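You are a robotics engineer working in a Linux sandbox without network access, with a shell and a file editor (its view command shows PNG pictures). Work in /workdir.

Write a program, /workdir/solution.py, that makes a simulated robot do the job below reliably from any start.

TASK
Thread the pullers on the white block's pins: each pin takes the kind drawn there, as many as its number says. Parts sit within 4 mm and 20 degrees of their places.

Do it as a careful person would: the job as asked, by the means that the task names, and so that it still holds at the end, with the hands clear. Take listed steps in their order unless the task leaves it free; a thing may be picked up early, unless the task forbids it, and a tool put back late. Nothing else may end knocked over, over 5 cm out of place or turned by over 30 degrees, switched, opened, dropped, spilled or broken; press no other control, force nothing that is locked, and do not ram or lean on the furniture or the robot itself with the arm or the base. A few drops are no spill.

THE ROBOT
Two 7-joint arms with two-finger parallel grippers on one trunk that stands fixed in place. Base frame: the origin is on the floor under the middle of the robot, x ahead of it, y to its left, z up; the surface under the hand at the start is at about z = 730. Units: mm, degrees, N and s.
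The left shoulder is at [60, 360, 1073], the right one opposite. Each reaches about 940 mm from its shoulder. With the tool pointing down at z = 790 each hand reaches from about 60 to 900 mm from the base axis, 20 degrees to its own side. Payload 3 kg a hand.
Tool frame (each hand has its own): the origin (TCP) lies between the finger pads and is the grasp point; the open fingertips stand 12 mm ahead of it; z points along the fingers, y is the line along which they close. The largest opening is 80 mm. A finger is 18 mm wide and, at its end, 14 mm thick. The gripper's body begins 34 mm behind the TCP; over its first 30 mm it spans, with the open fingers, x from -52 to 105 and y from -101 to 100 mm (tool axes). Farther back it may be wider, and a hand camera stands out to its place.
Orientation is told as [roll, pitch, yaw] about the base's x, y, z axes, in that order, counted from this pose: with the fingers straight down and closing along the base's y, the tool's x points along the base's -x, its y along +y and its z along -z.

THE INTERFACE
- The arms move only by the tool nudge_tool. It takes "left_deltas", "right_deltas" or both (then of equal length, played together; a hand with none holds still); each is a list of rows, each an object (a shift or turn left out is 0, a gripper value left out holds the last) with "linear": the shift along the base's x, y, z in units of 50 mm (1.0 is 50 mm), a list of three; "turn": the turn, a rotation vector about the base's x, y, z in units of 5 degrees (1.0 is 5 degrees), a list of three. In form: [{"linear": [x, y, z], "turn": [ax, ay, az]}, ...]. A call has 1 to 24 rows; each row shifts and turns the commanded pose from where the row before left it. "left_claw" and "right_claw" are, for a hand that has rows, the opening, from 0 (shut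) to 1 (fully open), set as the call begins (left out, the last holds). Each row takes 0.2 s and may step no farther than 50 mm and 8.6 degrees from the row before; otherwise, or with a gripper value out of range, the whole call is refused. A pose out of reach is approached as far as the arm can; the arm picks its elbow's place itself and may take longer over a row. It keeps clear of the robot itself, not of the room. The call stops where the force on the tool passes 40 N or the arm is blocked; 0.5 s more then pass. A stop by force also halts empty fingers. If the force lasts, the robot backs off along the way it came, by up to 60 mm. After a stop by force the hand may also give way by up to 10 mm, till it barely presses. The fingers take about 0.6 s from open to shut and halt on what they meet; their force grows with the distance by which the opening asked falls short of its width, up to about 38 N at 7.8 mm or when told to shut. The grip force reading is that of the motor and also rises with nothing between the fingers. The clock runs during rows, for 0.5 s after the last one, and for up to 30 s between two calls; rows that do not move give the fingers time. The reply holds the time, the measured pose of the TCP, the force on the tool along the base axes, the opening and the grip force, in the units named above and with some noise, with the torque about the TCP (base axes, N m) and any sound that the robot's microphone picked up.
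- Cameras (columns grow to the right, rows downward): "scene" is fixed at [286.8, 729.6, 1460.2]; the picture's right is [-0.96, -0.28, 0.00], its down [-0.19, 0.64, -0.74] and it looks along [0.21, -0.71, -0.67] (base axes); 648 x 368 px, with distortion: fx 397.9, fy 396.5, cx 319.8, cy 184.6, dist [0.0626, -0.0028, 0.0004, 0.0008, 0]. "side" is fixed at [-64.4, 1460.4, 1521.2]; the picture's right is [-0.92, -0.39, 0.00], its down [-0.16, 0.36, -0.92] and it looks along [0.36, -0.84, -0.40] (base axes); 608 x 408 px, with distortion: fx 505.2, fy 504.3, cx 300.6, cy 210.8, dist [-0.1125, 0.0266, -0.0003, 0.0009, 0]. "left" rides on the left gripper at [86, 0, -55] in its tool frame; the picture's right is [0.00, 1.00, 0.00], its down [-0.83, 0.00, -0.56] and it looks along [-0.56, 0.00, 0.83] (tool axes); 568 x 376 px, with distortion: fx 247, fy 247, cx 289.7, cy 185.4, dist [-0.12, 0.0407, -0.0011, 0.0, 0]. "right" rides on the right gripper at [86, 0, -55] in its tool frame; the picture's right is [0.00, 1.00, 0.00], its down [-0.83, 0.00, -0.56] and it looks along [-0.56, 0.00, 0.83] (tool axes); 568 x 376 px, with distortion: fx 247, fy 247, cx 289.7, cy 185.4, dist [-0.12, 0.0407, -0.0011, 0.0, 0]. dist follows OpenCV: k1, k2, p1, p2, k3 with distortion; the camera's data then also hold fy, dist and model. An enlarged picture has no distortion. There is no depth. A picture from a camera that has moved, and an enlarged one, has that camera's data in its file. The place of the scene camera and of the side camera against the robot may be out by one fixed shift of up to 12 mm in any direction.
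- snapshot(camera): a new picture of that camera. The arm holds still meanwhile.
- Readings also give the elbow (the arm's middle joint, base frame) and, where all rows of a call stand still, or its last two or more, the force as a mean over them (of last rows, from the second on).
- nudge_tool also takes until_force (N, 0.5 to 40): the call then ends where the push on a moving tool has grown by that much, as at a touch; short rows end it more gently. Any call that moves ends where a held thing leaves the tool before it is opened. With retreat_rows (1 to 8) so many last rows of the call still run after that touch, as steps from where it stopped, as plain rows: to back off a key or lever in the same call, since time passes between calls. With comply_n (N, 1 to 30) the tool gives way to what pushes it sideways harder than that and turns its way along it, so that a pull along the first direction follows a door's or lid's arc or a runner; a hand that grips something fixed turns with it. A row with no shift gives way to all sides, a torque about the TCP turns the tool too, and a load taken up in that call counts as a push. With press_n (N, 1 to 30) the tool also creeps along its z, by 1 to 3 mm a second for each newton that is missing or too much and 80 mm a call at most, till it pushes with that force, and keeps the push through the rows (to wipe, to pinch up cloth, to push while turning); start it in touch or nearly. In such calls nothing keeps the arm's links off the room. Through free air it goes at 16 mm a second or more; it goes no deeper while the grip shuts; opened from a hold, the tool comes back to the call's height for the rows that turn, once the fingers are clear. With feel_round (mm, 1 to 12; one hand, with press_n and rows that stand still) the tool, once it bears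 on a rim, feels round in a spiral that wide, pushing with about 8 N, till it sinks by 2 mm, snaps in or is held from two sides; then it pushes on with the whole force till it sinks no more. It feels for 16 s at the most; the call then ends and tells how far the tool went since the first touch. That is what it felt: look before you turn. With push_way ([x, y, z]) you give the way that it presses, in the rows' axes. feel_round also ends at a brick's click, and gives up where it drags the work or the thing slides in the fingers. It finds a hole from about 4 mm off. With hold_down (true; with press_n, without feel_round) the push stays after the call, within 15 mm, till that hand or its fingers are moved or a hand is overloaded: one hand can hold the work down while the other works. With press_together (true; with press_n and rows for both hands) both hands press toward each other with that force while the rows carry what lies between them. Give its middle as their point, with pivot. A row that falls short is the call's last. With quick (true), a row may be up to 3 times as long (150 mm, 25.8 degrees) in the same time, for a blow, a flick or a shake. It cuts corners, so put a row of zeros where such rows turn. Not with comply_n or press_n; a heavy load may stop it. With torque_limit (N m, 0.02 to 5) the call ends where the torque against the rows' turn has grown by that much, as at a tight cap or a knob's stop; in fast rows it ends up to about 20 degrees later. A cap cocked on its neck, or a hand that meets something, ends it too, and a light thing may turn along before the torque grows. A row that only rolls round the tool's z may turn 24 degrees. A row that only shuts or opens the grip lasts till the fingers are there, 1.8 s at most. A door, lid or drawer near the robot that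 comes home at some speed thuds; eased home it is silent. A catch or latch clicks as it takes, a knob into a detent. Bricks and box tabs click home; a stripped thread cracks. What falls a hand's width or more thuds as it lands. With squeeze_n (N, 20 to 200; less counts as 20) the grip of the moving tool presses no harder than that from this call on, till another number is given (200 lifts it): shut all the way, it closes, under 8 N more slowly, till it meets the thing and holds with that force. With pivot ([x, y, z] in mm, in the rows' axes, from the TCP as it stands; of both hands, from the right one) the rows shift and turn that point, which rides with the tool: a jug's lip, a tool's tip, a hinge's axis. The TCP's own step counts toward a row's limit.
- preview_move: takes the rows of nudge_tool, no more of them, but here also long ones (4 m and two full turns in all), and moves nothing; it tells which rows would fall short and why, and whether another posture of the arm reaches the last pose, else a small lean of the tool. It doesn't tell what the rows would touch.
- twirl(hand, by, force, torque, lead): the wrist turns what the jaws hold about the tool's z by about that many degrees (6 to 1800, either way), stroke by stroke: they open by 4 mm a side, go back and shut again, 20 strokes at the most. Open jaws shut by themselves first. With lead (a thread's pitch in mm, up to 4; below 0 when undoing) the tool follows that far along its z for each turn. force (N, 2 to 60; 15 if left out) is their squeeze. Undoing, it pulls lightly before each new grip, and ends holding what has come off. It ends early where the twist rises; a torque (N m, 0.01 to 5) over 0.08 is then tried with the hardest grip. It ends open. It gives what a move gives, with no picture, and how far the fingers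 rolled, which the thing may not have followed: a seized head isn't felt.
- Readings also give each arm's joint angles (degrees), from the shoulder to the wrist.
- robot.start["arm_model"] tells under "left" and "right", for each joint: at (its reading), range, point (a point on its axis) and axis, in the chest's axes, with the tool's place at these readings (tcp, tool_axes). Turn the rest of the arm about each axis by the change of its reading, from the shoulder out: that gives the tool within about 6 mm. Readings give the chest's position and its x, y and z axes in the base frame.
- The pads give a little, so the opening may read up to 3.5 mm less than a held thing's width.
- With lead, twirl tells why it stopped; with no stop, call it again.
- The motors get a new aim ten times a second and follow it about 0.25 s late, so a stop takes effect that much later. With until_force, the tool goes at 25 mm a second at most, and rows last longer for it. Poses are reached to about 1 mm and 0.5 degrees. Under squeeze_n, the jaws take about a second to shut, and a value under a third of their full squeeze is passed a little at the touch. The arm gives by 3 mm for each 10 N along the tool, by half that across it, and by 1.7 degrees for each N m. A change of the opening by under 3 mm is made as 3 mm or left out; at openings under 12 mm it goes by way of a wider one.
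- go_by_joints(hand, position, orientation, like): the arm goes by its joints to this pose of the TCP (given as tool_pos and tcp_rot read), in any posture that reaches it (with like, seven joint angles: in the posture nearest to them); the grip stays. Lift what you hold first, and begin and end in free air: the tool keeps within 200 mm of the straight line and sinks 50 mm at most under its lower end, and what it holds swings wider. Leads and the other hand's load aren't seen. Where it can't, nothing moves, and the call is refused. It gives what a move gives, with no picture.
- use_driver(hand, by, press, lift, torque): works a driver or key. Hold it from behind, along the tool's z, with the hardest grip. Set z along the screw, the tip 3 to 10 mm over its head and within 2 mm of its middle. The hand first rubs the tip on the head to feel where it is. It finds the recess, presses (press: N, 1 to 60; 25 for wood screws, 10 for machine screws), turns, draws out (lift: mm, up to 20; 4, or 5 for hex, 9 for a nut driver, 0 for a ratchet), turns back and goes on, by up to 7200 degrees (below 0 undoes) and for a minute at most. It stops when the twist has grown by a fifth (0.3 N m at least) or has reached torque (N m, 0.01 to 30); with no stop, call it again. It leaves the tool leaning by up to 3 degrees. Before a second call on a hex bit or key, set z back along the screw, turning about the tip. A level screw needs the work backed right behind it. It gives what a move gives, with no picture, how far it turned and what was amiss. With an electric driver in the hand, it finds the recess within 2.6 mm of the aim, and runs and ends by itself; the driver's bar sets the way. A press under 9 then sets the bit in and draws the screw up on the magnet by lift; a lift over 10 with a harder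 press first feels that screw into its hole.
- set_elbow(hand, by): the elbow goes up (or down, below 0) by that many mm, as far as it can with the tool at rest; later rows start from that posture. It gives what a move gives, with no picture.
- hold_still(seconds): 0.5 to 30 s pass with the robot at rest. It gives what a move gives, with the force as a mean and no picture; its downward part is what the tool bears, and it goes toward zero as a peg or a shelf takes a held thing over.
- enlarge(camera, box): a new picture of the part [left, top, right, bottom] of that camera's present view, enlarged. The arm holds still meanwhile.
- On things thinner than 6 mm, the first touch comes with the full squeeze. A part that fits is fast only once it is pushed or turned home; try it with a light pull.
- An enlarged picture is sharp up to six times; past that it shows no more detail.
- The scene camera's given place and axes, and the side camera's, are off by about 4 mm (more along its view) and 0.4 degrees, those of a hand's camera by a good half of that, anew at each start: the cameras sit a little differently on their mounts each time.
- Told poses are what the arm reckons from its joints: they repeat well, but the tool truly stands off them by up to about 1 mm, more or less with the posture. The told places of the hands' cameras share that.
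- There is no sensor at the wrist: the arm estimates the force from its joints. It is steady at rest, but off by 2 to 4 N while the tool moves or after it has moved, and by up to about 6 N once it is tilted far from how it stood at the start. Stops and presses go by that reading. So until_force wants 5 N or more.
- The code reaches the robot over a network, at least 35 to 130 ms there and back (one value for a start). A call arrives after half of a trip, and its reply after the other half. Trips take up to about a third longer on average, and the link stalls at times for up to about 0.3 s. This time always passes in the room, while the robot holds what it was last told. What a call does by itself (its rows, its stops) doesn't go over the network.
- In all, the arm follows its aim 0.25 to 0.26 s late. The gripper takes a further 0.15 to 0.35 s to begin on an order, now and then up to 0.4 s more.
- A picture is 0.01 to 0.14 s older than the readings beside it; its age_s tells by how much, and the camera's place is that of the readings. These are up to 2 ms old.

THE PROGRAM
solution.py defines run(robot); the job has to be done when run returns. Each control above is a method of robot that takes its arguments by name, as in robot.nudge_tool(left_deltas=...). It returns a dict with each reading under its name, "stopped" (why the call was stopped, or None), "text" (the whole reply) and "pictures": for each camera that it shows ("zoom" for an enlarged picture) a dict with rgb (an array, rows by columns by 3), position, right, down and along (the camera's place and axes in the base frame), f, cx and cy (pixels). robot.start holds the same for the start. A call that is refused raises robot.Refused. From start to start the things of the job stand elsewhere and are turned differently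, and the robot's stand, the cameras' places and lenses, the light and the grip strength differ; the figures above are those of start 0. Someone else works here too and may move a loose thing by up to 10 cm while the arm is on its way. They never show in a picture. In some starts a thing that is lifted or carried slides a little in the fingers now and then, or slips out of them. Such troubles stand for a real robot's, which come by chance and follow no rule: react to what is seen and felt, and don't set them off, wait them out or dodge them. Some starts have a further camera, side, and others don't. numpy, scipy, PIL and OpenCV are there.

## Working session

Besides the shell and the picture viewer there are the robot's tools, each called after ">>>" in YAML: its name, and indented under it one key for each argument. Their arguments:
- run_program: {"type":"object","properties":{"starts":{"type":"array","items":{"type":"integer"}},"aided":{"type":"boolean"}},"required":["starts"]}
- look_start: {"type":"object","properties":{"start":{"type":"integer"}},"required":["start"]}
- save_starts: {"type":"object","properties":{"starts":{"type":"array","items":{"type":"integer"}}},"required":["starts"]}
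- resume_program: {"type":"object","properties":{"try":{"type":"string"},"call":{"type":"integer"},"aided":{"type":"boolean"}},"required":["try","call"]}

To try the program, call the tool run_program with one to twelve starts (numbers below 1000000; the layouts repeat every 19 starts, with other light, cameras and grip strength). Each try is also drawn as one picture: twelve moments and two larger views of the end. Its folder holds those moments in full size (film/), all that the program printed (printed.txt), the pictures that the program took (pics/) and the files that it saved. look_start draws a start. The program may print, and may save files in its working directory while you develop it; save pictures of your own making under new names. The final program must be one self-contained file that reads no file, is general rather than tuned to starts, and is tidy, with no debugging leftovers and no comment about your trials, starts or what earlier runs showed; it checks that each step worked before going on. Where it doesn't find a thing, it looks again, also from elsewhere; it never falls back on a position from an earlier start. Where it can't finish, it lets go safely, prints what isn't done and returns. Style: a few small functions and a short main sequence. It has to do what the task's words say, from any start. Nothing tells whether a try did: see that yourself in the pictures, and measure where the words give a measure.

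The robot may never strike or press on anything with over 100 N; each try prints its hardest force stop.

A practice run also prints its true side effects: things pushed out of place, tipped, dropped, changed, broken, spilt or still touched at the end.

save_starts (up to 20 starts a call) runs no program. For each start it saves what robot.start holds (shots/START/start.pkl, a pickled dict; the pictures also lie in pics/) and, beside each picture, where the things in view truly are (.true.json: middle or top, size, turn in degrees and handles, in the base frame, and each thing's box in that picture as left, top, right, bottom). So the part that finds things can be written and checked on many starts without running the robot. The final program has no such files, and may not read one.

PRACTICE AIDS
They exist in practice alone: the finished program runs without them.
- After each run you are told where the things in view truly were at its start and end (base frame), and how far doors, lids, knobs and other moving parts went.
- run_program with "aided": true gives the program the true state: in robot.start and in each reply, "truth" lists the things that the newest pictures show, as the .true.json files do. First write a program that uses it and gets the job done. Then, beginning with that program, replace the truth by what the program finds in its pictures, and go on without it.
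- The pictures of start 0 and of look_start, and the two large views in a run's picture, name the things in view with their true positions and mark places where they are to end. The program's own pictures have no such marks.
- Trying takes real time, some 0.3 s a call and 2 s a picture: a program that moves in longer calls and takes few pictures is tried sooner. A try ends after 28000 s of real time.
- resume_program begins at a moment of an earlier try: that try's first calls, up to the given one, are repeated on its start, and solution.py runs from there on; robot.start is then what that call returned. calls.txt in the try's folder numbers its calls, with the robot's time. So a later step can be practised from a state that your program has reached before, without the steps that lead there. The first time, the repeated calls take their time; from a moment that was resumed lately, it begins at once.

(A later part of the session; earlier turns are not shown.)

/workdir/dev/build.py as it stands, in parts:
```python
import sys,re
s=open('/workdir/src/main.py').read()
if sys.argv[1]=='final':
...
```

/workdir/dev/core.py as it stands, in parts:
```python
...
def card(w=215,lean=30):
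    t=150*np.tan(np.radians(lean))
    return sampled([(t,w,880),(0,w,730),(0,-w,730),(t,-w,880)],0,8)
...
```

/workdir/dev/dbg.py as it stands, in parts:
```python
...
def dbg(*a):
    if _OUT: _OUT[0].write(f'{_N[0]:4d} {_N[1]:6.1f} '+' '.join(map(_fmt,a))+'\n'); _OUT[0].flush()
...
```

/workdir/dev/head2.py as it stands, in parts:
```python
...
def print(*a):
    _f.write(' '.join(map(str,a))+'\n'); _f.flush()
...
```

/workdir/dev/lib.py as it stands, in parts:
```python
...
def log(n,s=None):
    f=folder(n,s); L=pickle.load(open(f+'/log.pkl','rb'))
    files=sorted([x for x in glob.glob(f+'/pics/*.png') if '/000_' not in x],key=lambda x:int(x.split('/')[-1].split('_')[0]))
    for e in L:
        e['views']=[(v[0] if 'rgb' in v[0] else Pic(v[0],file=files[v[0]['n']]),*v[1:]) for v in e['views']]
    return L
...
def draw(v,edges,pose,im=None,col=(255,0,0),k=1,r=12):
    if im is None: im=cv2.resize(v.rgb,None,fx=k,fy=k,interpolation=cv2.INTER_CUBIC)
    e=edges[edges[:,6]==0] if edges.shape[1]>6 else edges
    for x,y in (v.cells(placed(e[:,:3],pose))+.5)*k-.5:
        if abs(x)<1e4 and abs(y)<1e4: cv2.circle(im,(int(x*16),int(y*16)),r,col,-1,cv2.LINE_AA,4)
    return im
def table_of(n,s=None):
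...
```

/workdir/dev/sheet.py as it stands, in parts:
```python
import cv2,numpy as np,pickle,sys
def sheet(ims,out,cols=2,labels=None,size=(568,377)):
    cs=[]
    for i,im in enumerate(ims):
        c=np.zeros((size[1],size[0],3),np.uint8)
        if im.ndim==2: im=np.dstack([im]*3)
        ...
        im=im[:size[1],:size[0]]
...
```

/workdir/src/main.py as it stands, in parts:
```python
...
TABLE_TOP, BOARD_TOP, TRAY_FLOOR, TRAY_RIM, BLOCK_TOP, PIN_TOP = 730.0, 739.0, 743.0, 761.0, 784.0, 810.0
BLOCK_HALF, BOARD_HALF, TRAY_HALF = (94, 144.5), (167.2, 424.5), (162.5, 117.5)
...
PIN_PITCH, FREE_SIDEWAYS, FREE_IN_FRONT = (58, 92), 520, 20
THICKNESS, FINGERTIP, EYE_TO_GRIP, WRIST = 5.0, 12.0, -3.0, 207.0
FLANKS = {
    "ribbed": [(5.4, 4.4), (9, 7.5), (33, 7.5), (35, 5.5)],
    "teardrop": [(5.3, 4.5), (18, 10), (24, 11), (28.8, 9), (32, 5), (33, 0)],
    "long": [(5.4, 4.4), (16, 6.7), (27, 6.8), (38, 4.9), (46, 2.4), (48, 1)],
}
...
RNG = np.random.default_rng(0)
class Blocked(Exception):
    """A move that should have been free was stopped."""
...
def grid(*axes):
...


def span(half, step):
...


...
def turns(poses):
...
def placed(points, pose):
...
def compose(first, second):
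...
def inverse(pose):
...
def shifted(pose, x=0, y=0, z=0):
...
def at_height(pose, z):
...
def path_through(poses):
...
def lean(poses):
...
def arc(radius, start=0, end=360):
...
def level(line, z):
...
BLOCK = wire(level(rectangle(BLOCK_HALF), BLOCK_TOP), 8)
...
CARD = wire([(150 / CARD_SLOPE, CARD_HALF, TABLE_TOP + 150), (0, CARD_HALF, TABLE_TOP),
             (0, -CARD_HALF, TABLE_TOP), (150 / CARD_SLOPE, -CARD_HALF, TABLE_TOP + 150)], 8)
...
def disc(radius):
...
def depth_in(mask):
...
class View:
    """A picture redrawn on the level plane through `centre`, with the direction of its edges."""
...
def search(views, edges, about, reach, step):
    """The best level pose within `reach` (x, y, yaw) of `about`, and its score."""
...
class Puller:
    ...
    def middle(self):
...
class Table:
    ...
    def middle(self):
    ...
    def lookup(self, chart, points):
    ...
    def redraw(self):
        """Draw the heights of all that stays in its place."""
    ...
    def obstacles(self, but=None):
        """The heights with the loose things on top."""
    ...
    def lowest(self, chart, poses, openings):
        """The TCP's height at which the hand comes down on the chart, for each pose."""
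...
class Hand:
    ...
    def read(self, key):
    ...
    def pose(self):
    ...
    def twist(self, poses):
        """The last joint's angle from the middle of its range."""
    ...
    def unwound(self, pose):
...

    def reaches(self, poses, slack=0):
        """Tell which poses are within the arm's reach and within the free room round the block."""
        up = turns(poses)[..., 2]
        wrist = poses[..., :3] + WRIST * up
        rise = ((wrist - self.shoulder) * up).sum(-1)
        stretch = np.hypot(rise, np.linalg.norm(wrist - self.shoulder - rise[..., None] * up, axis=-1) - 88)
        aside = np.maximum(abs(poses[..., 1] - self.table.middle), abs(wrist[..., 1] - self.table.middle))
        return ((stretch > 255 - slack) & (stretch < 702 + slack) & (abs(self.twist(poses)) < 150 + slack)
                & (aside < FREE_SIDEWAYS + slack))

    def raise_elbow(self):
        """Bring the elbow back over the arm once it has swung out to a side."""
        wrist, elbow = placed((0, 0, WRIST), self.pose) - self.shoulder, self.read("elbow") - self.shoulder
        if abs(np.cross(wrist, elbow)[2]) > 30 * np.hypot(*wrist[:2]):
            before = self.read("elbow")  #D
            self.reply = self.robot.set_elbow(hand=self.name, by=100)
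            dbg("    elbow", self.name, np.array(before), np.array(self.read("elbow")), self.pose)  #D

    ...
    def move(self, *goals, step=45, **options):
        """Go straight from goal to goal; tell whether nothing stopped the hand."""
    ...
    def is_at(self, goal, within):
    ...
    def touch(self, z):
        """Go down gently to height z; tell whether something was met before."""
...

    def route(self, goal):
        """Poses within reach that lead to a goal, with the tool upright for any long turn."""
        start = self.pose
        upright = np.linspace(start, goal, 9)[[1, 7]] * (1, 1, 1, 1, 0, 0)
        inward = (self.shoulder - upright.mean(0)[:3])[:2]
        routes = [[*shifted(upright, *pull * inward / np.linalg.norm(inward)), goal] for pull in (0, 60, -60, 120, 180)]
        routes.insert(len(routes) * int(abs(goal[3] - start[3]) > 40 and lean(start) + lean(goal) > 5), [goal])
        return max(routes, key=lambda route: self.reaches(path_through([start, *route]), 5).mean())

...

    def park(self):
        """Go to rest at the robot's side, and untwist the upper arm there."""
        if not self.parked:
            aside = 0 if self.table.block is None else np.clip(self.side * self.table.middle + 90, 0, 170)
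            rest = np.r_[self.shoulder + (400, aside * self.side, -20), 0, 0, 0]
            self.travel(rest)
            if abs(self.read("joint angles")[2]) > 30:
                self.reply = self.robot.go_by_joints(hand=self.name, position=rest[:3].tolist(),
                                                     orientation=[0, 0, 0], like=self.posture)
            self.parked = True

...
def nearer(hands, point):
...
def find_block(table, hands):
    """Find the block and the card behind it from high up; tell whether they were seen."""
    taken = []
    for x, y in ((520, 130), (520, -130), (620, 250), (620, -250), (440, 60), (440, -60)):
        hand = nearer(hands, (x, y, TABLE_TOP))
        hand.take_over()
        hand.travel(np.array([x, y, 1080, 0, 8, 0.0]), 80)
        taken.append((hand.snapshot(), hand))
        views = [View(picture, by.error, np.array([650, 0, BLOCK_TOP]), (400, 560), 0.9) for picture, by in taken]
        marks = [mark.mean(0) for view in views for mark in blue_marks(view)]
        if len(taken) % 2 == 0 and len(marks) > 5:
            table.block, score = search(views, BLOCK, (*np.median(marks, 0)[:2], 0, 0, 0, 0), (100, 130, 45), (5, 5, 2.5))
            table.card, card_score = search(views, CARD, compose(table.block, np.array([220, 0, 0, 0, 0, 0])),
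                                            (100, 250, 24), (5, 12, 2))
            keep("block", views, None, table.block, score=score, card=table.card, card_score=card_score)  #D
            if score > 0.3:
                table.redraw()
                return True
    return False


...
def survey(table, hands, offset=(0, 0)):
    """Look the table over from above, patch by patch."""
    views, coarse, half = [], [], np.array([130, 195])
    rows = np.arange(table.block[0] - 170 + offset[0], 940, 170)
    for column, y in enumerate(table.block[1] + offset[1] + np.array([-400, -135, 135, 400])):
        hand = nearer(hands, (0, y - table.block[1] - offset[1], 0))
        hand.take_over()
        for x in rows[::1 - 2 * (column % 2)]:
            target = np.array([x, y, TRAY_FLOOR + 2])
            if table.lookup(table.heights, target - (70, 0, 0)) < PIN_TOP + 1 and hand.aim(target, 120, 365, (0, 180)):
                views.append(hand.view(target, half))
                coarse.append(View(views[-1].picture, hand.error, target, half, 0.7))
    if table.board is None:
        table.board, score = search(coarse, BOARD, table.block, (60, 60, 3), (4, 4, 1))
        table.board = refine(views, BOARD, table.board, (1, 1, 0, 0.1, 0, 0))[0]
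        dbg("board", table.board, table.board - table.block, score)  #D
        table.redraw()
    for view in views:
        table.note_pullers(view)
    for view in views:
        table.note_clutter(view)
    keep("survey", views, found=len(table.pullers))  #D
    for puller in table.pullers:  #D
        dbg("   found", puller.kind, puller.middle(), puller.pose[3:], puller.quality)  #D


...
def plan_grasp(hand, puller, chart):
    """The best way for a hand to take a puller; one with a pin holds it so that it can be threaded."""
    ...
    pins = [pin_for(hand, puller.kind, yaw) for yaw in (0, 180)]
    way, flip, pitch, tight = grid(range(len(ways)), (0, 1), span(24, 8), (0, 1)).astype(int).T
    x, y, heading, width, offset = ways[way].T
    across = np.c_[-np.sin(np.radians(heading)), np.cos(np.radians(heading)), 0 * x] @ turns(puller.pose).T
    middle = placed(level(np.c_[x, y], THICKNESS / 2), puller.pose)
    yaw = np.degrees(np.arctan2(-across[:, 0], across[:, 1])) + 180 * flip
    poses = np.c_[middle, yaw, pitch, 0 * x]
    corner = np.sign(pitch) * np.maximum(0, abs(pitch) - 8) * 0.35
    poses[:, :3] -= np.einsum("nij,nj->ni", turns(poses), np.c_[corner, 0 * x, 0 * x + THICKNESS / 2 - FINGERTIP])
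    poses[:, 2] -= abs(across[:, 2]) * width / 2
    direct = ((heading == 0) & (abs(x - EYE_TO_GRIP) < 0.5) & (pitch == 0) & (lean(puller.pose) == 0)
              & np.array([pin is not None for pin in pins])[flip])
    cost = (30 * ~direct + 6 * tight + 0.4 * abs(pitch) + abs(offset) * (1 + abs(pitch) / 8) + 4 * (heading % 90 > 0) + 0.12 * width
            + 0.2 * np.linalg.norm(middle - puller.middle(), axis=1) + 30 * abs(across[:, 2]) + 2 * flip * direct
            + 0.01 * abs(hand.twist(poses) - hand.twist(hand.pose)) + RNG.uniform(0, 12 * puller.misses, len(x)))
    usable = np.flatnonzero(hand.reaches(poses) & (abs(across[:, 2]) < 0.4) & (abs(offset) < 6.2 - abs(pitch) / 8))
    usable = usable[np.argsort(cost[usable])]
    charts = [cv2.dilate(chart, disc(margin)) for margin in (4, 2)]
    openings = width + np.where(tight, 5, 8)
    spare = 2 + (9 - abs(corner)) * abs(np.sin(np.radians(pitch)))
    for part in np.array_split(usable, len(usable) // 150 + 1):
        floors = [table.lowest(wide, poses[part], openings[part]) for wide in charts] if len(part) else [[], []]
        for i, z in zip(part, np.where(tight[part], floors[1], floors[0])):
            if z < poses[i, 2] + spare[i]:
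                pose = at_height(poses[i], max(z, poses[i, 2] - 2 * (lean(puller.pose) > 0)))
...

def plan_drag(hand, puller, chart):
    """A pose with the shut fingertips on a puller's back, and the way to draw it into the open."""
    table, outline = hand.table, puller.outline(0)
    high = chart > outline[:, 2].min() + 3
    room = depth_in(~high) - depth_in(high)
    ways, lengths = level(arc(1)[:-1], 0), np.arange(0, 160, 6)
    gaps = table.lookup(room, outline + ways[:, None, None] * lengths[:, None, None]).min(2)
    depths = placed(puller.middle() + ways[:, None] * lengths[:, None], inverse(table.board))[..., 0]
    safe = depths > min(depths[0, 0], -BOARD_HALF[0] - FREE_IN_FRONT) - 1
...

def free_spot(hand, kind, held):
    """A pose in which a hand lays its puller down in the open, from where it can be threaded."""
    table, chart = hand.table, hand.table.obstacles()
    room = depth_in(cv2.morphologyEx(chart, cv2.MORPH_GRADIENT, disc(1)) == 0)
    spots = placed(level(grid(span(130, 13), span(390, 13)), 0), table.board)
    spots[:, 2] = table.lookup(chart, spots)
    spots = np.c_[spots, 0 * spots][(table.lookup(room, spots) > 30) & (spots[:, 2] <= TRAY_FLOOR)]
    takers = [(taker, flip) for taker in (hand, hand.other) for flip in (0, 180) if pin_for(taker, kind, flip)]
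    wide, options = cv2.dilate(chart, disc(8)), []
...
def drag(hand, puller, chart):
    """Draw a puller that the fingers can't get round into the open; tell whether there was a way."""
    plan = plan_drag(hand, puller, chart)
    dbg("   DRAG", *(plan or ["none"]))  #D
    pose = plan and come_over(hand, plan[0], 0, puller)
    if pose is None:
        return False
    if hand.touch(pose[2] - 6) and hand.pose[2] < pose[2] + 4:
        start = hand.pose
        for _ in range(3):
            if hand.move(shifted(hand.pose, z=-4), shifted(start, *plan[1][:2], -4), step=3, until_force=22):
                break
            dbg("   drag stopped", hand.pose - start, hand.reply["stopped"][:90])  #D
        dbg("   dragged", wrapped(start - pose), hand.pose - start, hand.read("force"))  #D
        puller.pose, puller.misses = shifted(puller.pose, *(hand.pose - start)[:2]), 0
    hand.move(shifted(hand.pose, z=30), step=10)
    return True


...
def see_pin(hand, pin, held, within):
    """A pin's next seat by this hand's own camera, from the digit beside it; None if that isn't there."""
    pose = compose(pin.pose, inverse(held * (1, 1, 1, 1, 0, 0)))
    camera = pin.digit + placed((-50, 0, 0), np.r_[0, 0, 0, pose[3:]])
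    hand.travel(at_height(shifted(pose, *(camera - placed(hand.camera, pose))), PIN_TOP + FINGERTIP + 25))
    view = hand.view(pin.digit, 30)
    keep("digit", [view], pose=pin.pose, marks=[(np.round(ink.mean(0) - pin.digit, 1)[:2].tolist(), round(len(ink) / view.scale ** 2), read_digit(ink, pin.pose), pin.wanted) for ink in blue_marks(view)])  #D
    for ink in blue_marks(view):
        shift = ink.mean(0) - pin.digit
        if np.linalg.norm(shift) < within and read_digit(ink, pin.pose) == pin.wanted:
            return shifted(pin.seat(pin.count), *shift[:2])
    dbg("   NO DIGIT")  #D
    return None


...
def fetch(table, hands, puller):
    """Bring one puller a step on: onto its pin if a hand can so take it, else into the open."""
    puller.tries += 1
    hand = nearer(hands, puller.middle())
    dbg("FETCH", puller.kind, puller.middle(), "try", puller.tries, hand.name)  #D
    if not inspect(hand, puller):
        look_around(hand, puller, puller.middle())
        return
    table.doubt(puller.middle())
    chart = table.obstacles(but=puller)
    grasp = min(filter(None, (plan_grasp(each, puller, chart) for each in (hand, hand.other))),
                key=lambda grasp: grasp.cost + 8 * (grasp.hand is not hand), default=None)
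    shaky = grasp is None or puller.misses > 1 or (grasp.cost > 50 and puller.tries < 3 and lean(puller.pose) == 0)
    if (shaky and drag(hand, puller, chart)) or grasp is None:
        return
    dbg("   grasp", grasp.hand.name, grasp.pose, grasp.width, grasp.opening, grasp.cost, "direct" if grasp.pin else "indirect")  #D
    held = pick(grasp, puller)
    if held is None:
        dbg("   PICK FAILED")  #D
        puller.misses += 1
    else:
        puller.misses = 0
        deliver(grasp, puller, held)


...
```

```bash
cd /workdir; cat > dev/k1.py <<'EOF'
import sys; sys.path.insert(0,'/workdir/dev')
from lib import *
ims=[];lab=[]
for n,s in ((15,11),(15,15),(15,10)):
    e=log(n,s)[0]
    for a in e['views']:
        v=View(*a); im=draw(v,CARD,e['card'],r=20); im=draw(v,BLOCK,e['pose'],im,r=20); ims.append(np.rot90(im).copy()); lab.append(f'{s}')
sheet(ims,'v/a.png',2,lab,size=(630,450))
EOF
OMP_NUM_THREADS=1 python3 dev/k1.py; grep -h "block None" runs/01[15]_start*/out.txt | awk '{print $6,$7,$13,$15,$16,$18,$22}' | tr -d '[' | awk '{printf "%.0f %.0f %.1f (%s); ", $4-$1, $5-$2, $6, $7}'
```

```text
200 -16 1.9 (0.49); 191 12 -2.7 (0.63); 217 -17 6.9 (0.40); 200 -24 -5.8 (0.48); 210 -10 0.6 (0.55); 200 54 -4.4 (0.54); 187 -19 -0.7 (0.62); 218 -3 -6.1 (0.67); 216 19 -7.8 (0.44); 221 -2 -8.1 (0.49); 141 37 0.5 (0.36); 219 -12 -4.8 (0.49); 215 -26 -12.2 (0.52); 217 77 -3.5 (0.41); 210 65 -8.5 (0.43); 203 -24 -5.9 (0.45); 208 -12 -12.3 (0.38); 187 -20 -0.6 (0.62); 218 12 -6.5 (0.43); 
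```

View /workdir/v/a.png

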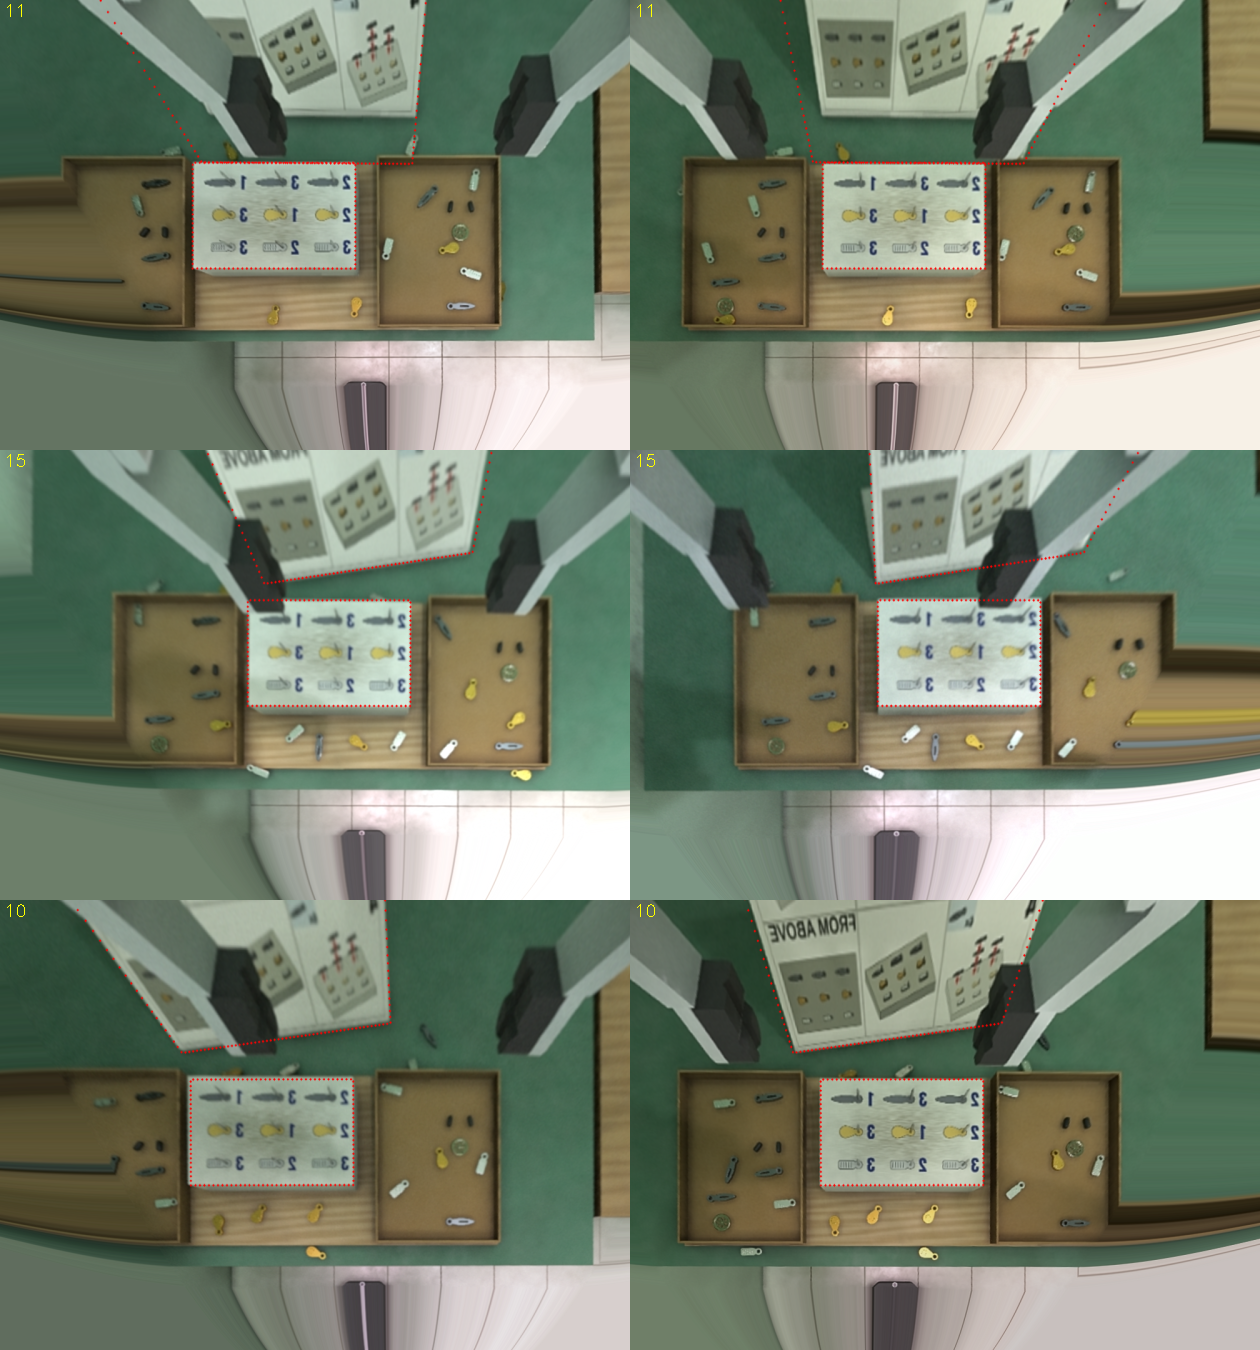

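```bash
cd /workdir; cat > dev/p3.py <<'EOF'
import sys; sys.path.insert(0,'/workdir/dev')
from lib import *
t,hands=table_of(15,15)
p=min(t.pullers,key=lambda p:np.linalg.norm(p.middle()[:2]-(828,111)))
p.pose=np.array([818.0,122.5,740.3,309.5,15.1,-17.3])
chart=t.obstacles(but=p); wide=cv2.dilate(chart,disc(2))
print(t.block,t.board,t.card)
h=hands[0]
for pt in ((0,0),(10,0),(19,0),(28,0)):
  back=placed((*pt,5),p.pose)
  o=grid(range(0,360,10),span(30,3),span(18,3))
  poses=np.c_[np.tile(back,(len(o),1)),o]; T=turns(poses)
  poses[:,:3]+=np.einsum('nij,nj->ni',T,np.c_[-8*np.sign(o[:,1]),10*np.sign(o[:,2]),0*o[:,0]+12])
  r=h.reaches(poses); r8=h.reaches(poses,8)
  gap=poses[:,2]-t.lowest(wide,poses,np.zeros(len(o)))
  print(pt,back,'reach',r.sum(),'free',(gap>1.5).sum(),'both',(r&(gap>1.5)).sum(),'with slack',(r8&(gap>1.5)).sum(),'noroll',(r8&(gap>1.5)&(o[:,2]==0)).sum())
  i=np.flatnonzero(r8&(gap>1.5)); print(o[i[np.argsort(lean(poses[i]))][:5]].tolist())
EOF
OMP_NUM_THREADS=1 python3 dev/p3.py; grep -h "stretched" runs/01[15]_start*/out.txt | grep -o "short by.*" | awk '!s[$3]++' | head -4 | cut -c1-170
```

```text
[689.29  26.13   0.     0.34   0.     0.  ] [654.88  25.87   0.    -0.     0.     0.  ] [898.47  89.35   0.    -8.5    0.     0.  ]
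(0, 0) [819.94 122.49 744.91] reach 2886 free 921 both 31 with slack 82 noroll 16
[[10.0, -6.0, 0.0], [20.0, -6.0, 0.0], [30.0, -6.0, 0.0], [140.0, 6.0, 0.0], [160.0, 6.0, 0.0]]
(10, 0) [826.08 115.04 742.3 ] reach 2373 free 574 both 0 with slack 6 noroll 2
[[0.0, -6.0, -6.0], [10.0, -6.0, -6.0], [190.0, 9.0, 0.0], [180.0, 9.0, 0.0], [10.0, -6.0, -9.0]]
(19, 0) [831.61 108.33 739.96] reach 1910 free 324 both 0 with slack 0 noroll 0
[]
(28, 0) [837.13 101.63 737.61] reach 1470 free 218 both 0 with slack 0 noroll 0
[]
short by 2.0 mm and 7.0 degrees) [820.8, 239.8, 988.8] [-0.3, 17.6, 58.3] [4.8, 65.2, -0.7, 27.1, 16.5, 95.5, 63.3]
short by 6.0 mm and 5.0 degrees) [817.9, 239.6, 986.4] [-0.3, 17.7, 55.1] [3.7, 64.6, 3.7, 28.4, 12.2, 95.4, 60.9]
short by 4.0 mm and 4.0 degrees) [814.4, 238.8, 980.9] [-0.4, 17.2, 50.1] [3.9, 66.2, 4.3, 26.0, 10.6, 97.1, 56.6]
short by 3.0 mm and 4.0 degrees) [764.5, 106.0, 851.3] [0.0, 15.4, -30.1] [20.4, 78.9, 0.6, 20.1, -3.1, 96.2, -9.4]
```

```bash
cd /workdir; python3 - <<'EOF'
s=open('src/main.py').read()
def rep(a,b,n=1):
    global s
    assert s.count(a)==n,(a,s.count(a))
    s=s.replace(a,b)
def between(a,b,new):
    global s
    i=s.index(a); j=s.index(b,i); s=s[:i]+new+s[j:]
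between("    def reaches(self","    def raise_elbow",'''    def strain(self, poses):
        """By how far poses pass the arm's easy reach or the free room round the block; below 0 if they don't."""
        up = turns(poses)[..., 2]
        wrist = poses[..., :3] + WRIST * up
        rise = ((wrist - self.shoulder) * up).sum(-1)
        stretch = np.hypot(rise, np.linalg.norm(wrist - self.shoulder - rise[..., None] * up, axis=-1) - 88)
        aside = np.maximum(abs(poses[..., 1] - self.table.middle), abs(wrist[..., 1] - self.table.middle))
        return np.max([255 - stretch, stretch - 702, abs(self.twist(poses)) - 150, aside - FREE_SIDEWAYS], 0)

    def reaches(self, poses):
        return self.strain(poses) < 0

''')
between("    def route(self","    def park",'''    def route(self, goal, opening):
        """Poses that lead to a goal over the top of everything, with the tool upright for any long turn."""
        start, chart = self.pose, cv2.dilate(self.table.heights, np.ones((41, 41)))
        upright = np.linspace(start, goal, 9)[[1, 7]] * (1, 1, 1, 1, 0, 0)
        inward = (self.shoulder - upright.mean(0)[:3])[:2]
        detours = [list(shifted(upright, *pull * inward / np.linalg.norm(inward))) for pull in (0, 40, -60, 90, 160)]
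        detours.insert(len(detours) * int(abs(goal[3] - start[3]) > 40 and lean(start) + lean(goal) > 5), [])
        routes = []
        for detour in detours:
            way = path_through([start, *detour, goal])
            clear = 22 + max(self.table.lowest(chart, way, np.full(len(way), wide)).max()
                             for wide in (self.read("finger_gap"), opening or 0))
            route = [at_height(pose, max(pose[2], clear)) for pose in (start, *detour, goal)]
            routes.append(route + [goal] * int(goal[2] < clear))
        return min(routes, key=lambda route: max(5, self.strain(path_through(route)).max().round()))

    def travel(self, goal, opening=None):
        """Go to a pose through free air."""
        first, *route = self.route(self.unwound(goal), opening)
        if self.strain(np.array(route)).max() > 14:
            raise Blocked(f"a place is out of the {self.name} hand's reach")
        self.parked = False
        if not self.is_at(first, 0.5) and not self.move(first):
            raise Blocked(self.reply["stopped"])
        if not self.move(*route, opening=opening, in_air=True) or not self.is_at(goal, 6):
            raise Blocked(self.reply["stopped"] or f"the {self.name} hand does not get to its place")

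''')
rep("(100, 250, 24), (5, 12, 2))","(55, 250, 24), (5, 12, 2))")
rep("np.array([220, 0, 0, 0, 0, 0])","np.array([225, 0, 0, 0, 0, 0])")
rep('''        dbg("board", table.board, table.board - table.block, score)  #D
''','''        card, card_score = search(coarse, CARD, table.card, (15, 24, 4), (3, 6, 1))  #D
        dbg("board", table.board, table.board - table.block, score, "card", card - table.card, card_score)  #D
''')
rep('''    hand.travel(at_height(shifted(pose, *(camera - placed(hand.camera, pose))), PIN_TOP + FINGERTIP + 25))
''','''    pose = at_height(shifted(pose, *(camera - placed(hand.camera, pose))), PIN_TOP + FINGERTIP + 25)
    hand.travel(shifted(pose, x=-1.4 * max(0, hand.strain(pose))))
''')
rep('''    usable = np.flatnonzero(hand.reaches(poses) & (abs(across[:, 2]) < 0.4) & (abs(offset) < 6.2 - abs(pitch) / 8))
''','''    cost += hand.strain(poses).clip(min=0)
    usable = np.flatnonzero((hand.strain(poses) < 9) & (abs(across[:, 2]) < 0.4) & (abs(offset) < 6.2 - abs(pitch) / 8))
''')
between("def plan_drag","def free_spot",'''def drag_ways(hand, puller, chart):
    """Straight ways that lead a puller to where it is easier to take, best first, each as its shifts."""
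    table, outline, lengths = hand.table, puller.outline(0), np.arange(0, 160, 6)
    high = chart > outline[:, 2].min() + 3
    shifts = level(arc(1)[:-1], 0)[:, None] * lengths[:, None]
    middles = puller.middle() + shifts
    gaps = table.lookup(depth_in(~high) - depth_in(high), outline + shifts[:, :, None]).min(2)
    depths = placed(middles, inverse(table.board))[..., 0]
    safe = depths > min(depths[0, 0], -BOARD_HALF[0] - FREE_IN_FRONT) - 1
    free = np.logical_and.accumulate(safe & (gaps > min(gaps[0, 0], 3) - 1.5), axis=1)
    headroom = table.lookup(depth_in(chart < BLOCK_TOP - 10), middles)
    distance = np.linalg.norm((middles - hand.shoulder)[..., :2], axis=-1)
    worth = gaps.clip(max=12) + (headroom.clip(max=70) - (distance - 760).clip(min=0)) / 6 - 0.05 * lengths
    worth[~free | (lengths < 12)] = -np.inf
    return [shifts[i, 1:worth[i].argmax() + 1] for i in np.argsort(-worth.max(1)) if free[i, 2]]


def presses(hand, puller):
    """Poses with the shut fingertips on a puller's back, best first."""
    x, y, yaw, pitch, roll = grid(range(0, 30, 4), span(6, 3), range(0, 360, 10), span(24, 4), span(8, 8)).T
    poses = np.c_[placed(level(np.c_[x, y], THICKNESS), puller.pose), yaw, pitch, roll]
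    poses[:, :3] += np.einsum("nij,nj->ni", turns(poses), level(np.c_[-8 * np.sign(pitch), 12 * np.sign(roll)], FINGERTIP))
    strain = hand.strain(poses)
    cost = (np.hypot((x - 16) / 2, 2 * y) + abs(pitch) + 2 * abs(roll) + strain.clip(min=0)
            + 0.01 * abs(hand.twist(poses) - hand.twist(hand.pose)) + RNG.uniform(0, 2 * puller.tries, len(x)))
    usable = np.flatnonzero((strain < 9) & ((abs(y) < 6) | (lean(poses) == 0)) & ((y == 0) | (roll == 0)))
    return poses[usable[np.argsort(cost[usable])]]


def plan_drag(hand, puller, chart):
    """Where to press on a puller and by what shift to draw it, with the hand clear of all else; or None."""
    wide, candidates, clear = cv2.dilate(chart, disc(2)), presses(hand, puller), np.zeros((0, 6))

    def passing(poses, shift):
        moved = shifted(poses, *shift)
        return poses[(hand.strain(moved) < 9) & (hand.table.lowest(wide, moved, np.zeros(len(poses))) < poses[:, 2] - 1.5)]

    for first in range(0, len(candidates), 400):
        clear = np.r_[clear, passing(candidates[first:first + 400], (0, 0))]
        if len(clear) > 200:
            break
    for shifts in drag_ways(hand, puller, chart) if len(clear) else ():
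        fitting, plan = clear, None
        for count, shift in enumerate(shifts, 1):
            fitting = passing(fitting, shift)
            if not len(fitting):
                break
            plan = (fitting[0], shift) if count >= min(3, len(shifts)) else None
        if plan:
            return plan
    return None


''')
rep("if hand.touch(pose[2] - 6) and hand.pose[2] < pose[2] + 4:","if hand.touch(pose[2] - 6) and hand.pose[2] < pose[2] + 6:")
rep("(shaky and drag(hand, puller, chart))","(shaky and any(drag(each, puller, chart) for each in (hand, hand.other)))")
open('src/main.py','w').write(s)
EOF
grep -n "reaches(.*, [0-9])" src/main.py
cat > dev/mc.py <<'EOF'
import sys; sys.path.insert(0,'/workdir/dev')
from lib import *
import time
def solve(t,hands,p,verbose=False):
    for k in range(6):
        chart=t.obstacles(but=p); hand=nearer(hands,p.middle()); p.tries=k+1
        g=min(filter(None,(plan_grasp(h,p,chart) for h in (hand,hand.other))),key=lambda g:g.cost,default=None)
        if g and (g.cost<=50 or k>=2 or lean(p.pose)>0): return k,g
        d=plan_drag(hand,p,chart) or plan_drag(hand.other,p,chart)
        if verbose: print(p.pose,g and g.cost,d)
        if not d: return k,g
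        p.pose=shifted(p.pose,*d[1][:2])
        fl=t.lookup(t.heights,p.outline())
        if np.ptp(fl)==0: p.pose[2]=fl[0]; p.pose[4:]=0
    return 6,None
if __name__=='__main__':
    n,s,N=map(int,sys.argv[1:4])
    t,hands=table_of(n,s); t.clutter[:]=0
    if s==11: t.card=np.array([880,-36,0,0.5,0,0.]); t.redraw()
    if s==15:
        p=Puller('ribbed',np.array([818.0,122.5,740.3,309.5,15.1,-17.3])); t.pullers=[p]; t0=time.process_time(); print(solve(t,hands,p,True)[0],time.process_time()-t0)
    rng=np.random.default_rng(s); res=[]
    while len(res)<N:
        side=rng.random()
        x=rng.uniform(60,205) if side<.6 else rng.uniform(-235,205)
        p=Puller(list(FLANKS)[rng.integers(3)],np.array([0,0,0,rng.uniform(0,360),0,0.]))
        p.pose[:2]=t.block[:2]+(x,rng.uniform(-470,470))-p.middle()[:2]
        fl=t.lookup(t.heights,p.outline())
        if np.ptp(fl)>0 or fl[0]>745: continue
        p.pose[2]=fl[0]; t.pullers=[p]; m=p.middle()-t.block[:3]; yaw=p.pose[3]
        k,g=solve(t,hands,p); res.append((k,g is not None))
        if g is None: print('FAIL',p.kind,m,round(yaw),'drags',k,'ends',(p.middle()-t.block[:3])[:2])
    print(s,t.block[:2],'drags',np.bincount([k for k,_ in res]),'ok',sum(o for _,o in res),'of',N)
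EOF
(OMP_NUM_THREADS=1 python3 dev/mc.py 15 15 120 > v/m1.txt &  OMP_NUM_THREADS=1 python3 dev/mc.py 15 10 120 > v/m2.txt; wait); cat v/m1.txt v/m2.txt | cut -c1-200
```

```text
961:            turned = [taker.reaches(taking + (30, 0, 0, turn, 0, 0)) for turn in (-25, 25)]
[818.  122.5 740.3 309.5  15.1 -17.3] None (array([823.75, 122.62, 758.77, 200.  ,   8.  ,   0.  ]), array([24.  , 41.57,  0.  ]))
1 0.68325427
FAIL teardrop [164.22 -40.41 732.5 ] 124 drags 0 ends [164.22 -40.41]
FAIL long [155.73 132.04 732.5 ] 316 drags 6 ends [166.13 198.04]
FAIL teardrop [119.01 -52.51 741.5 ] 122 drags 0 ends [119.01 -52.51]
FAIL teardrop [113.39 -80.19 741.5 ] 40 drags 0 ends [113.39 -80.19]
FAIL teardrop [154.25 -55.56 732.5 ] 206 drags 0 ends [154.25 -55.56]
FAIL ribbed [177.73  60.36 732.5 ] 261 drags 0 ends [177.73  60.36]
FAIL teardrop [199.49 128.89 732.5 ] 236 drags 0 ends [199.49 128.89]
FAIL ribbed [172.12 -67.66 732.5 ] 262 drags 0 ends [172.12 -67.66]
FAIL long [157.9  -82.53 732.5 ] 219 drags 0 ends [157.9  -82.53]
15 [689.29  26.13] drags [103  11   2   1   1   1   1] ok 111 of 120
FAIL long [159.91 -70.02 732.5 ] 303 drags 6 ends [ 163.02 -117.61]
FAIL long [173.09  63.5  732.5 ] 34 drags 6 ends [168.43 -25.89]
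10 [640.3  -74.04] drags [111   3   1   2   0   1   2] ok 118 of 120
```

```bash
cd /workdir; cat > dev/mc2.py <<'EOF'
import sys; sys.path.insert(0,'/workdir/dev')
from mc import *
for s,kind,m,yaw,z in ((10,'long',(159.91,-70.02),303,730),(15,'long',(155.73,132.04),316,730),(15,'teardrop',(113.39,-80.19),40,739)):
    t,hands=table_of(15,s); t.clutter[:]=0
    p=Puller(kind,np.array([0,0,z,yaw,0,0.])); p.pose[:2]=t.block[:2]+m-p.middle()[:2]; t.pullers=[p]
    print(s,t.card[[0,1,3]]); solve(t,hands,p,True)
EOF
OMP_NUM_THREADS=1 python3 dev/mc2.py | sed 's/array//g; s/  */ /g' | cut -c1-170
```

```text
10 [857.79 -78.66 -8.06]
[ 789.05 -126.87 730. 303. 0. 0. ] None (([ 799.94, -143.65, 747. , 340. , 0. , 0. ]), ([ -0., -12., 0.]))
[ 789.05 -138.87 730. 303. 0. 0. ] None (([ 797.43, -157.28, 747. , 10. , 0. , 0. ]), ([ -0., -12., 0.]))
[ 789.05 -150.87 730. 303. 0. 0. ] None (([ 797.76, -164.29, 747. , 10. , 0. , 0. ]), ([ -0., -12., 0.]))
[ 789.05 -162.87 730. 303. 0. 0. ] None (([ 797.76, -176.29, 747. , 0. , 0. , 0. ]), ([ 3.11, -11.59, 0. ]))
[ 792.15 -174.46 730. 303. 0. 0. ] None (([ 800.87, -187.88, 747. , 0. , 0. , 0. ]), ([ -0., -12., 0.]))
[ 792.15 -186.46 730. 303. 0. 0. ] None (([ 796.51, -193.17, 747. , 0. , 0. , 0. ]), ([ 0., 12., 0.]))
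15 [898.47 89.35 -8.5 ]
[830.27 172.41 730. 316. 0. 0. ] None (([848.78, 160.02, 748.74, 200. , 16. , 0. ]), ([10.39, 6. , 0. ]))
[840.66 178.41 730. 316. 0. 0. ] None (([857.18, 165.48, 748.4 , 340. , -12. , 0. ]), ([ 0., 12., 0.]))
[840.66 190.41 730. 316. 0. 0. ] None (([854.54, 181.15, 748.4 , 350. , -12. , 0. ]), ([ 0., 12., 0.]))
[840.66 202.41 730. 316. 0. 0. ] None (([854.54, 193.15, 748.4 , 350. , -12. , 0. ]), ([ 0., 12., 0.]))
[840.66 214.41 730. 316. 0. 0. ] None (([857.42, 202.37, 748.4 , 350. , -12. , 0. ]), ([ 0., 12., 0.]))
[840.66 226.41 730. 316. 0. 0. ] None (([857.42, 214.37, 748.4 , 350. , -12. , 0. ]), ([ 0., 12., 0.]))
15 [898.47 89.35 -8.5 ]
[792.72 -62.41 739. 40. 0. 0. ] None None
```

```bash
cd /workdir; python3 - <<'EOF'
s=open('src/main.py').read()
def rep(a,b,n=1):
    global s
    assert s.count(a)==n,(a,s.count(a))
    s=s.replace(a,b)
rep('''    headroom = table.lookup(depth_in(chart < BLOCK_TOP - 10), middles)
''','''    wide, takable = cv2.dilate(chart, disc(5)), np.zeros(free.shape, bool)
    for x, flip, pitch in grid((EYE_TO_GRIP, 22), (0, 180), span(16, 8)):
        tip = np.r_[placed((x, 0, 0), puller.pose)[:2], outline[:, 2].min(), puller.pose[3] + flip, pitch, 0]
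        poses = compose(tip, np.array([0, 0, FINGERTIP + 3, 0, 0, 0])) + np.pad(shifts[free], ((0, 0), (0, 3)))
        takable[free] |= hand.reaches(poses) & (table.lowest(wide, poses, np.full(len(poses), 28)) < poses[:, 2])
''')
rep("gaps.clip(max=12) + (headroom.clip(max=70) - (distance - 760).clip(min=0)) / 6 - 0.05 * lengths","20 * takable + gaps.clip(max=12) - (distance - 760).clip(min=0) / 6 - 0.05 * lengths")
rep("np.arange(0, 160, 6)","np.arange(0, 240, 6)")
open('src/main.py','w').write(s)
m=open('dev/mc.py').read()
m=m.replace("        p.pose[2]=fl[0]; t.pullers=[p]; m=","        if min(np.linalg.norm((p.middle()-h.shoulder)[:2]) for h in hands)>822: continue\n        p.pose[2]=fl[0]; t.pullers=[p]; m=")
open('dev/mc.py','w').write(m)
EOF
OMP_NUM_THREADS=1 python3 dev/mc2.py | sed 's/array//g; s/  */ /g' | cut -c1-170
(for s in 15 11; do OMP_NUM_THREADS=1 python3 dev/mc.py 15 $s 250; done > v/m1.txt &  for s in 10 13; do OMP_NUM_THREADS=1 python3 dev/mc.py 15 $s 250; done > v/m2.txt; wait); cat v/m1.txt v/m2.txt | sed 's/array//g; s/  */ /g'| cut -c1-200
```

```text
10 [857.79 -78.66 -8.06]
[ 789.05 -126.87 730. 303. 0. 0. ] None (([ 799.94, -143.65, 747. , 340. , 0. , 0. ]), ([ 3.11, -11.59, 0. ]))
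[ 792.15 -138.46 730. 303. 0. 0. ] None (([ 798.69, -148.53, 747. , 340. , 0. , 0. ]), ([ -0., -12., 0.]))
[ 792.15 -150.46 730. 303. 0. 0. ] None (([ 798.69, -160.53, 747. , 10. , 0. , 0. ]), ([ -0., -12., 0.]))
[ 792.15 -162.46 730. 303. 0. 0. ] None (([ 800.87, -175.88, 747. , 0. , 0. , 0. ]), ([ -0., -12., 0.]))
[ 792.15 -174.46 730. 303. 0. 0. ] None (([ 800.87, -187.88, 747. , 0. , 0. , 0. ]), ([ -0., -12., 0.]))
[ 792.15 -186.46 730. 303. 0. 0. ] None (([ 796.51, -193.17, 747. , 0. , 0. , 0. ]), ([ 0., 12., 0.]))
15 [898.47 89.35 -8.5 ]
[830.27 172.41 730. 316. 0. 0. ] None (([847.98, 164.96, 748.74, 200. , 16. , 0. ]), ([26.4 , 98.52, 0. ]))
15 [898.47 89.35 -8.5 ]
[792.72 -62.41 739. 40. 0. 0. ] None None
[818. 122.5 740.3 309.5 15.1 -17.3] None (([823.75, 122.62, 758.77, 200. , 8. , 0. ]), ([24. , 41.57, 0. ]))
1 0.87356777
FAIL teardrop [119.01 -52.51 741.5 ] 122 drags 0 ends [119.01 -52.51]
FAIL teardrop [113.39 -80.19 741.5 ] 40 drags 0 ends [113.39 -80.19]
FAIL ribbed [116.1 1.35 741.5 ] 93 drags 0 ends [116.1 1.35]
15 [689.29 26.13] drags [233 13 2 2] ok 247 of 250
FAIL long [147.84 115.21 732.5 ] 86 drags 0 ends [147.84 115.21]
11 [669.5 -73.85] drags [226 20 2 1 1] ok 249 of 250
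FAIL long [159.91 -70.02 732.5 ] 303 drags 6 ends [ 163.02 -117.61]
FAIL ribbed [ 178.34 -143.76 732.5 ] 78 drags 0 ends [ 178.34 -143.76]
FAIL long [172.39 -79.73 732.5 ] 213 drags 6 ends [166.39 -81.33]
FAIL long [173.37 -39.12 732.5 ] 36 drags 6 ends [167.16 -74.3 ]
10 [640.3 -74.04] drags [229 15 2 1 0 0 3] ok 246 of 250
FAIL ribbed [154.87 -57.39 732.5 ] 201 drags 6 ends [165.27 -51.39]
FAIL long [ 97.65 -151.65 741.5 ] 229 drags 6 ends [ 156.42 -126.91]
FAIL teardrop [165.39 -32.16 732.5 ] 125 drags 6 ends [160.73 -67.54]
FAIL teardrop [ 155.13 -165.98 732.5 ] 307 drags 6 ends [158.23 -70.38]
FAIL long [ 168.19 -126.81 732.5 ] 91 drags 0 ends [ 168.19 -126.81]
FAIL long [ 176.51 -113.32 732.5 ] 68 drags 0 ends [ 176.51 -113.32]
FAIL ribbed [ 156.75 -133.27 732.5 ] 15 drags 6 ends [162.97 27.91]
13 [589.28 24.99] drags [224 18 2 0 1 0 5] ok 243 of 250
```

```bash
cd /workdir; for s in 3 4 7 9; do grep -B2 "passed its limit" runs/015_start$s/out.txt | grep -v "elbow\|^--" | sed 's/(the readings are from after the stop); the commanded pose is now the measured one//; s/the force on the tool passed its limit//' | cut -c1-190 | head -3; echo; done; grep -B3 -A4 LOST runs/015_start15/out.txt | grep -v "elbow" | cut -c1-200; python3 - <<'EOF'
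import re,glob,numpy as np
R=[];S=[]
for f in glob.glob('/workdir/runs/015_start*/out.txt'):
    t=open(f).read()
    for m in re.finditer(r'held (\w+) \[(\S+) (\S+) \S+ (\S+) .*?score (\S+) .*? prior \[(\S+) .*?\n(?:.*elbow.*\n)*.*over .* truth (\w+) \[(\S+) (\S+) (\S+)\] yaw (\S+) tilt (\S+)',t):
        k,x,y,yaw,sc,px,tk,tx,ty,tz,tyaw,tilt=m.groups()
        if k[:4]!=tk or abs(float(tz)+10)>5: continue
        off={'ribbed':14,'teardrop':13,'long':20.5}[k]; sg=1 if abs(float(yaw))<90 else -1
        e=float(tx)-sg*off
        R.append((sg,float(x)-e,float(px)-e,(float(yaw)-float(tyaw)+180)%360-180,float(sc),float(tilt)))
    S+= [list(map(float,m.groups())) for m in re.finditer(r'seated .* score (\S+) off \[(\S+) (\S+) (\S+)\]',t)]
R=np.array(R); S=np.array(S); np.set_printoptions(precision=2,suppress=True)
for sg in (1,-1):
    r=R[R[:,0]==sg]; print(sg,len(r),'mean',r.mean(0),'sd',r.std(0),'absmax',abs(r).max(0),'min score',r[:,4].min(),'avg err',abs(r[:,1]+r[:,2]).max()/2)
print('seated',len(S),S.min(0),S.max(0))
EOF
```

```text
 290  429.4   #38 hover ribbed [780.5 139.0 730.0 49.3 0.0 0.0] score 0.78 by [-0.4 -0.4 0.0]
 295  439.0     ! nudge_tool stopped in row 16 (left hand):  at 40 N  [833.4, 152.7, 748.9] [0.0, 7.8, 179.8] [8.0, 71.9, 13.1, 54.0, -18.9, 48.3, -157.0]
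 295  439.0    drag stopped [34.2 -0.6 0.1 -0.0 -0.1 0.1] stopped in row 16 (left hand):  at 40 N (the reading

 836 1262.0    BLOCKED the right hand does not get to its place [691.1 143.1 847.1 89.6 0.0 -0.1] 12.90
 836 1262.0    set down [577.7 -192.9 755.3 60.0 -0.2 0.0] [576.0 -195.7 743.0 -120.0 0.0 0.0]
 841 1274.3     ! nudge_tool stopped in row 1 (right hand):  at 40 N  [577.8, -192.6, 755.6] [0.1, -0.1, 60.2] [18.0, 33.3, 0.0, 125.9, 0.4, 20.8, -42.6]

 114  169.0     ! nudge_tool stopped in row 1 (right hand):  at 40 N  [556.3, -470.8, 758.7] [-4.8, -13.7, -59.8] [14.2, 32.1, -23.4, 135.9, -10.0, 10.3, 64.6]

 159  235.1    DRAG [838.6 -342.9 748.0 0.0 -8.0 0.0] [20.8 12.0 0.0]
 163  241.8   #21 hover ribbed [847.8 -322.9 730.0 239.7 0.0 0.0] score 0.50 by [0.3 -0.1 -0.1]
 169  251.0     ! nudge_tool stopped in row 8 (right hand):  at 40 N  [846.1, -340.6, 748.5] [0.0, -8.0, 0.2] [6.3, 66.7, -7.4, 63.3, 9.4, 42.5, -2.9]

 466  695.2    shut 39.50 39.96 21.70 [0.3 -0.4 1.3 0.1 0.0 0.0]
 467  696.7    set down [560.4 273.8 758.0 -118.1 8.0 0.0] [549.2 281.4 743.0 -30.0 0.0 0.0]
 469  699.2     ! nudge_tool stopped in row 6 (left hand): the held thing left the tool; the commanded pose is now the measured one [560.8, 273.5, 819.4] [0.6, 7.8, -118.3] [3.0, 19.9, 6.1, 136.4, -24
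 469  699.2    LOST [560.8 273.5 819.4 -118.3 7.8 0.6]
1 73 mean [ 1.    0.18 -0.07  0.12  0.51  0.44] sd [0.   1.13 0.8  0.99 0.07 0.5 ] absmax [1.   3.   2.1  3.8  0.67 1.  ] min score 0.38 avg err 2.249999999999999
-1 83 mean [-1.    0.58  0.61  0.04  0.64  0.45] sd [0.   1.05 1.03 0.42 0.04 0.59] absmax [1.   3.5  3.1  1.   0.74 3.  ] min score 0.55 avg err 2.9000000000000012
seated 192 [ 0.45 -1.1  -2.4  -3.7 ] [0.74 1.5  1.9  3.6 ]
```

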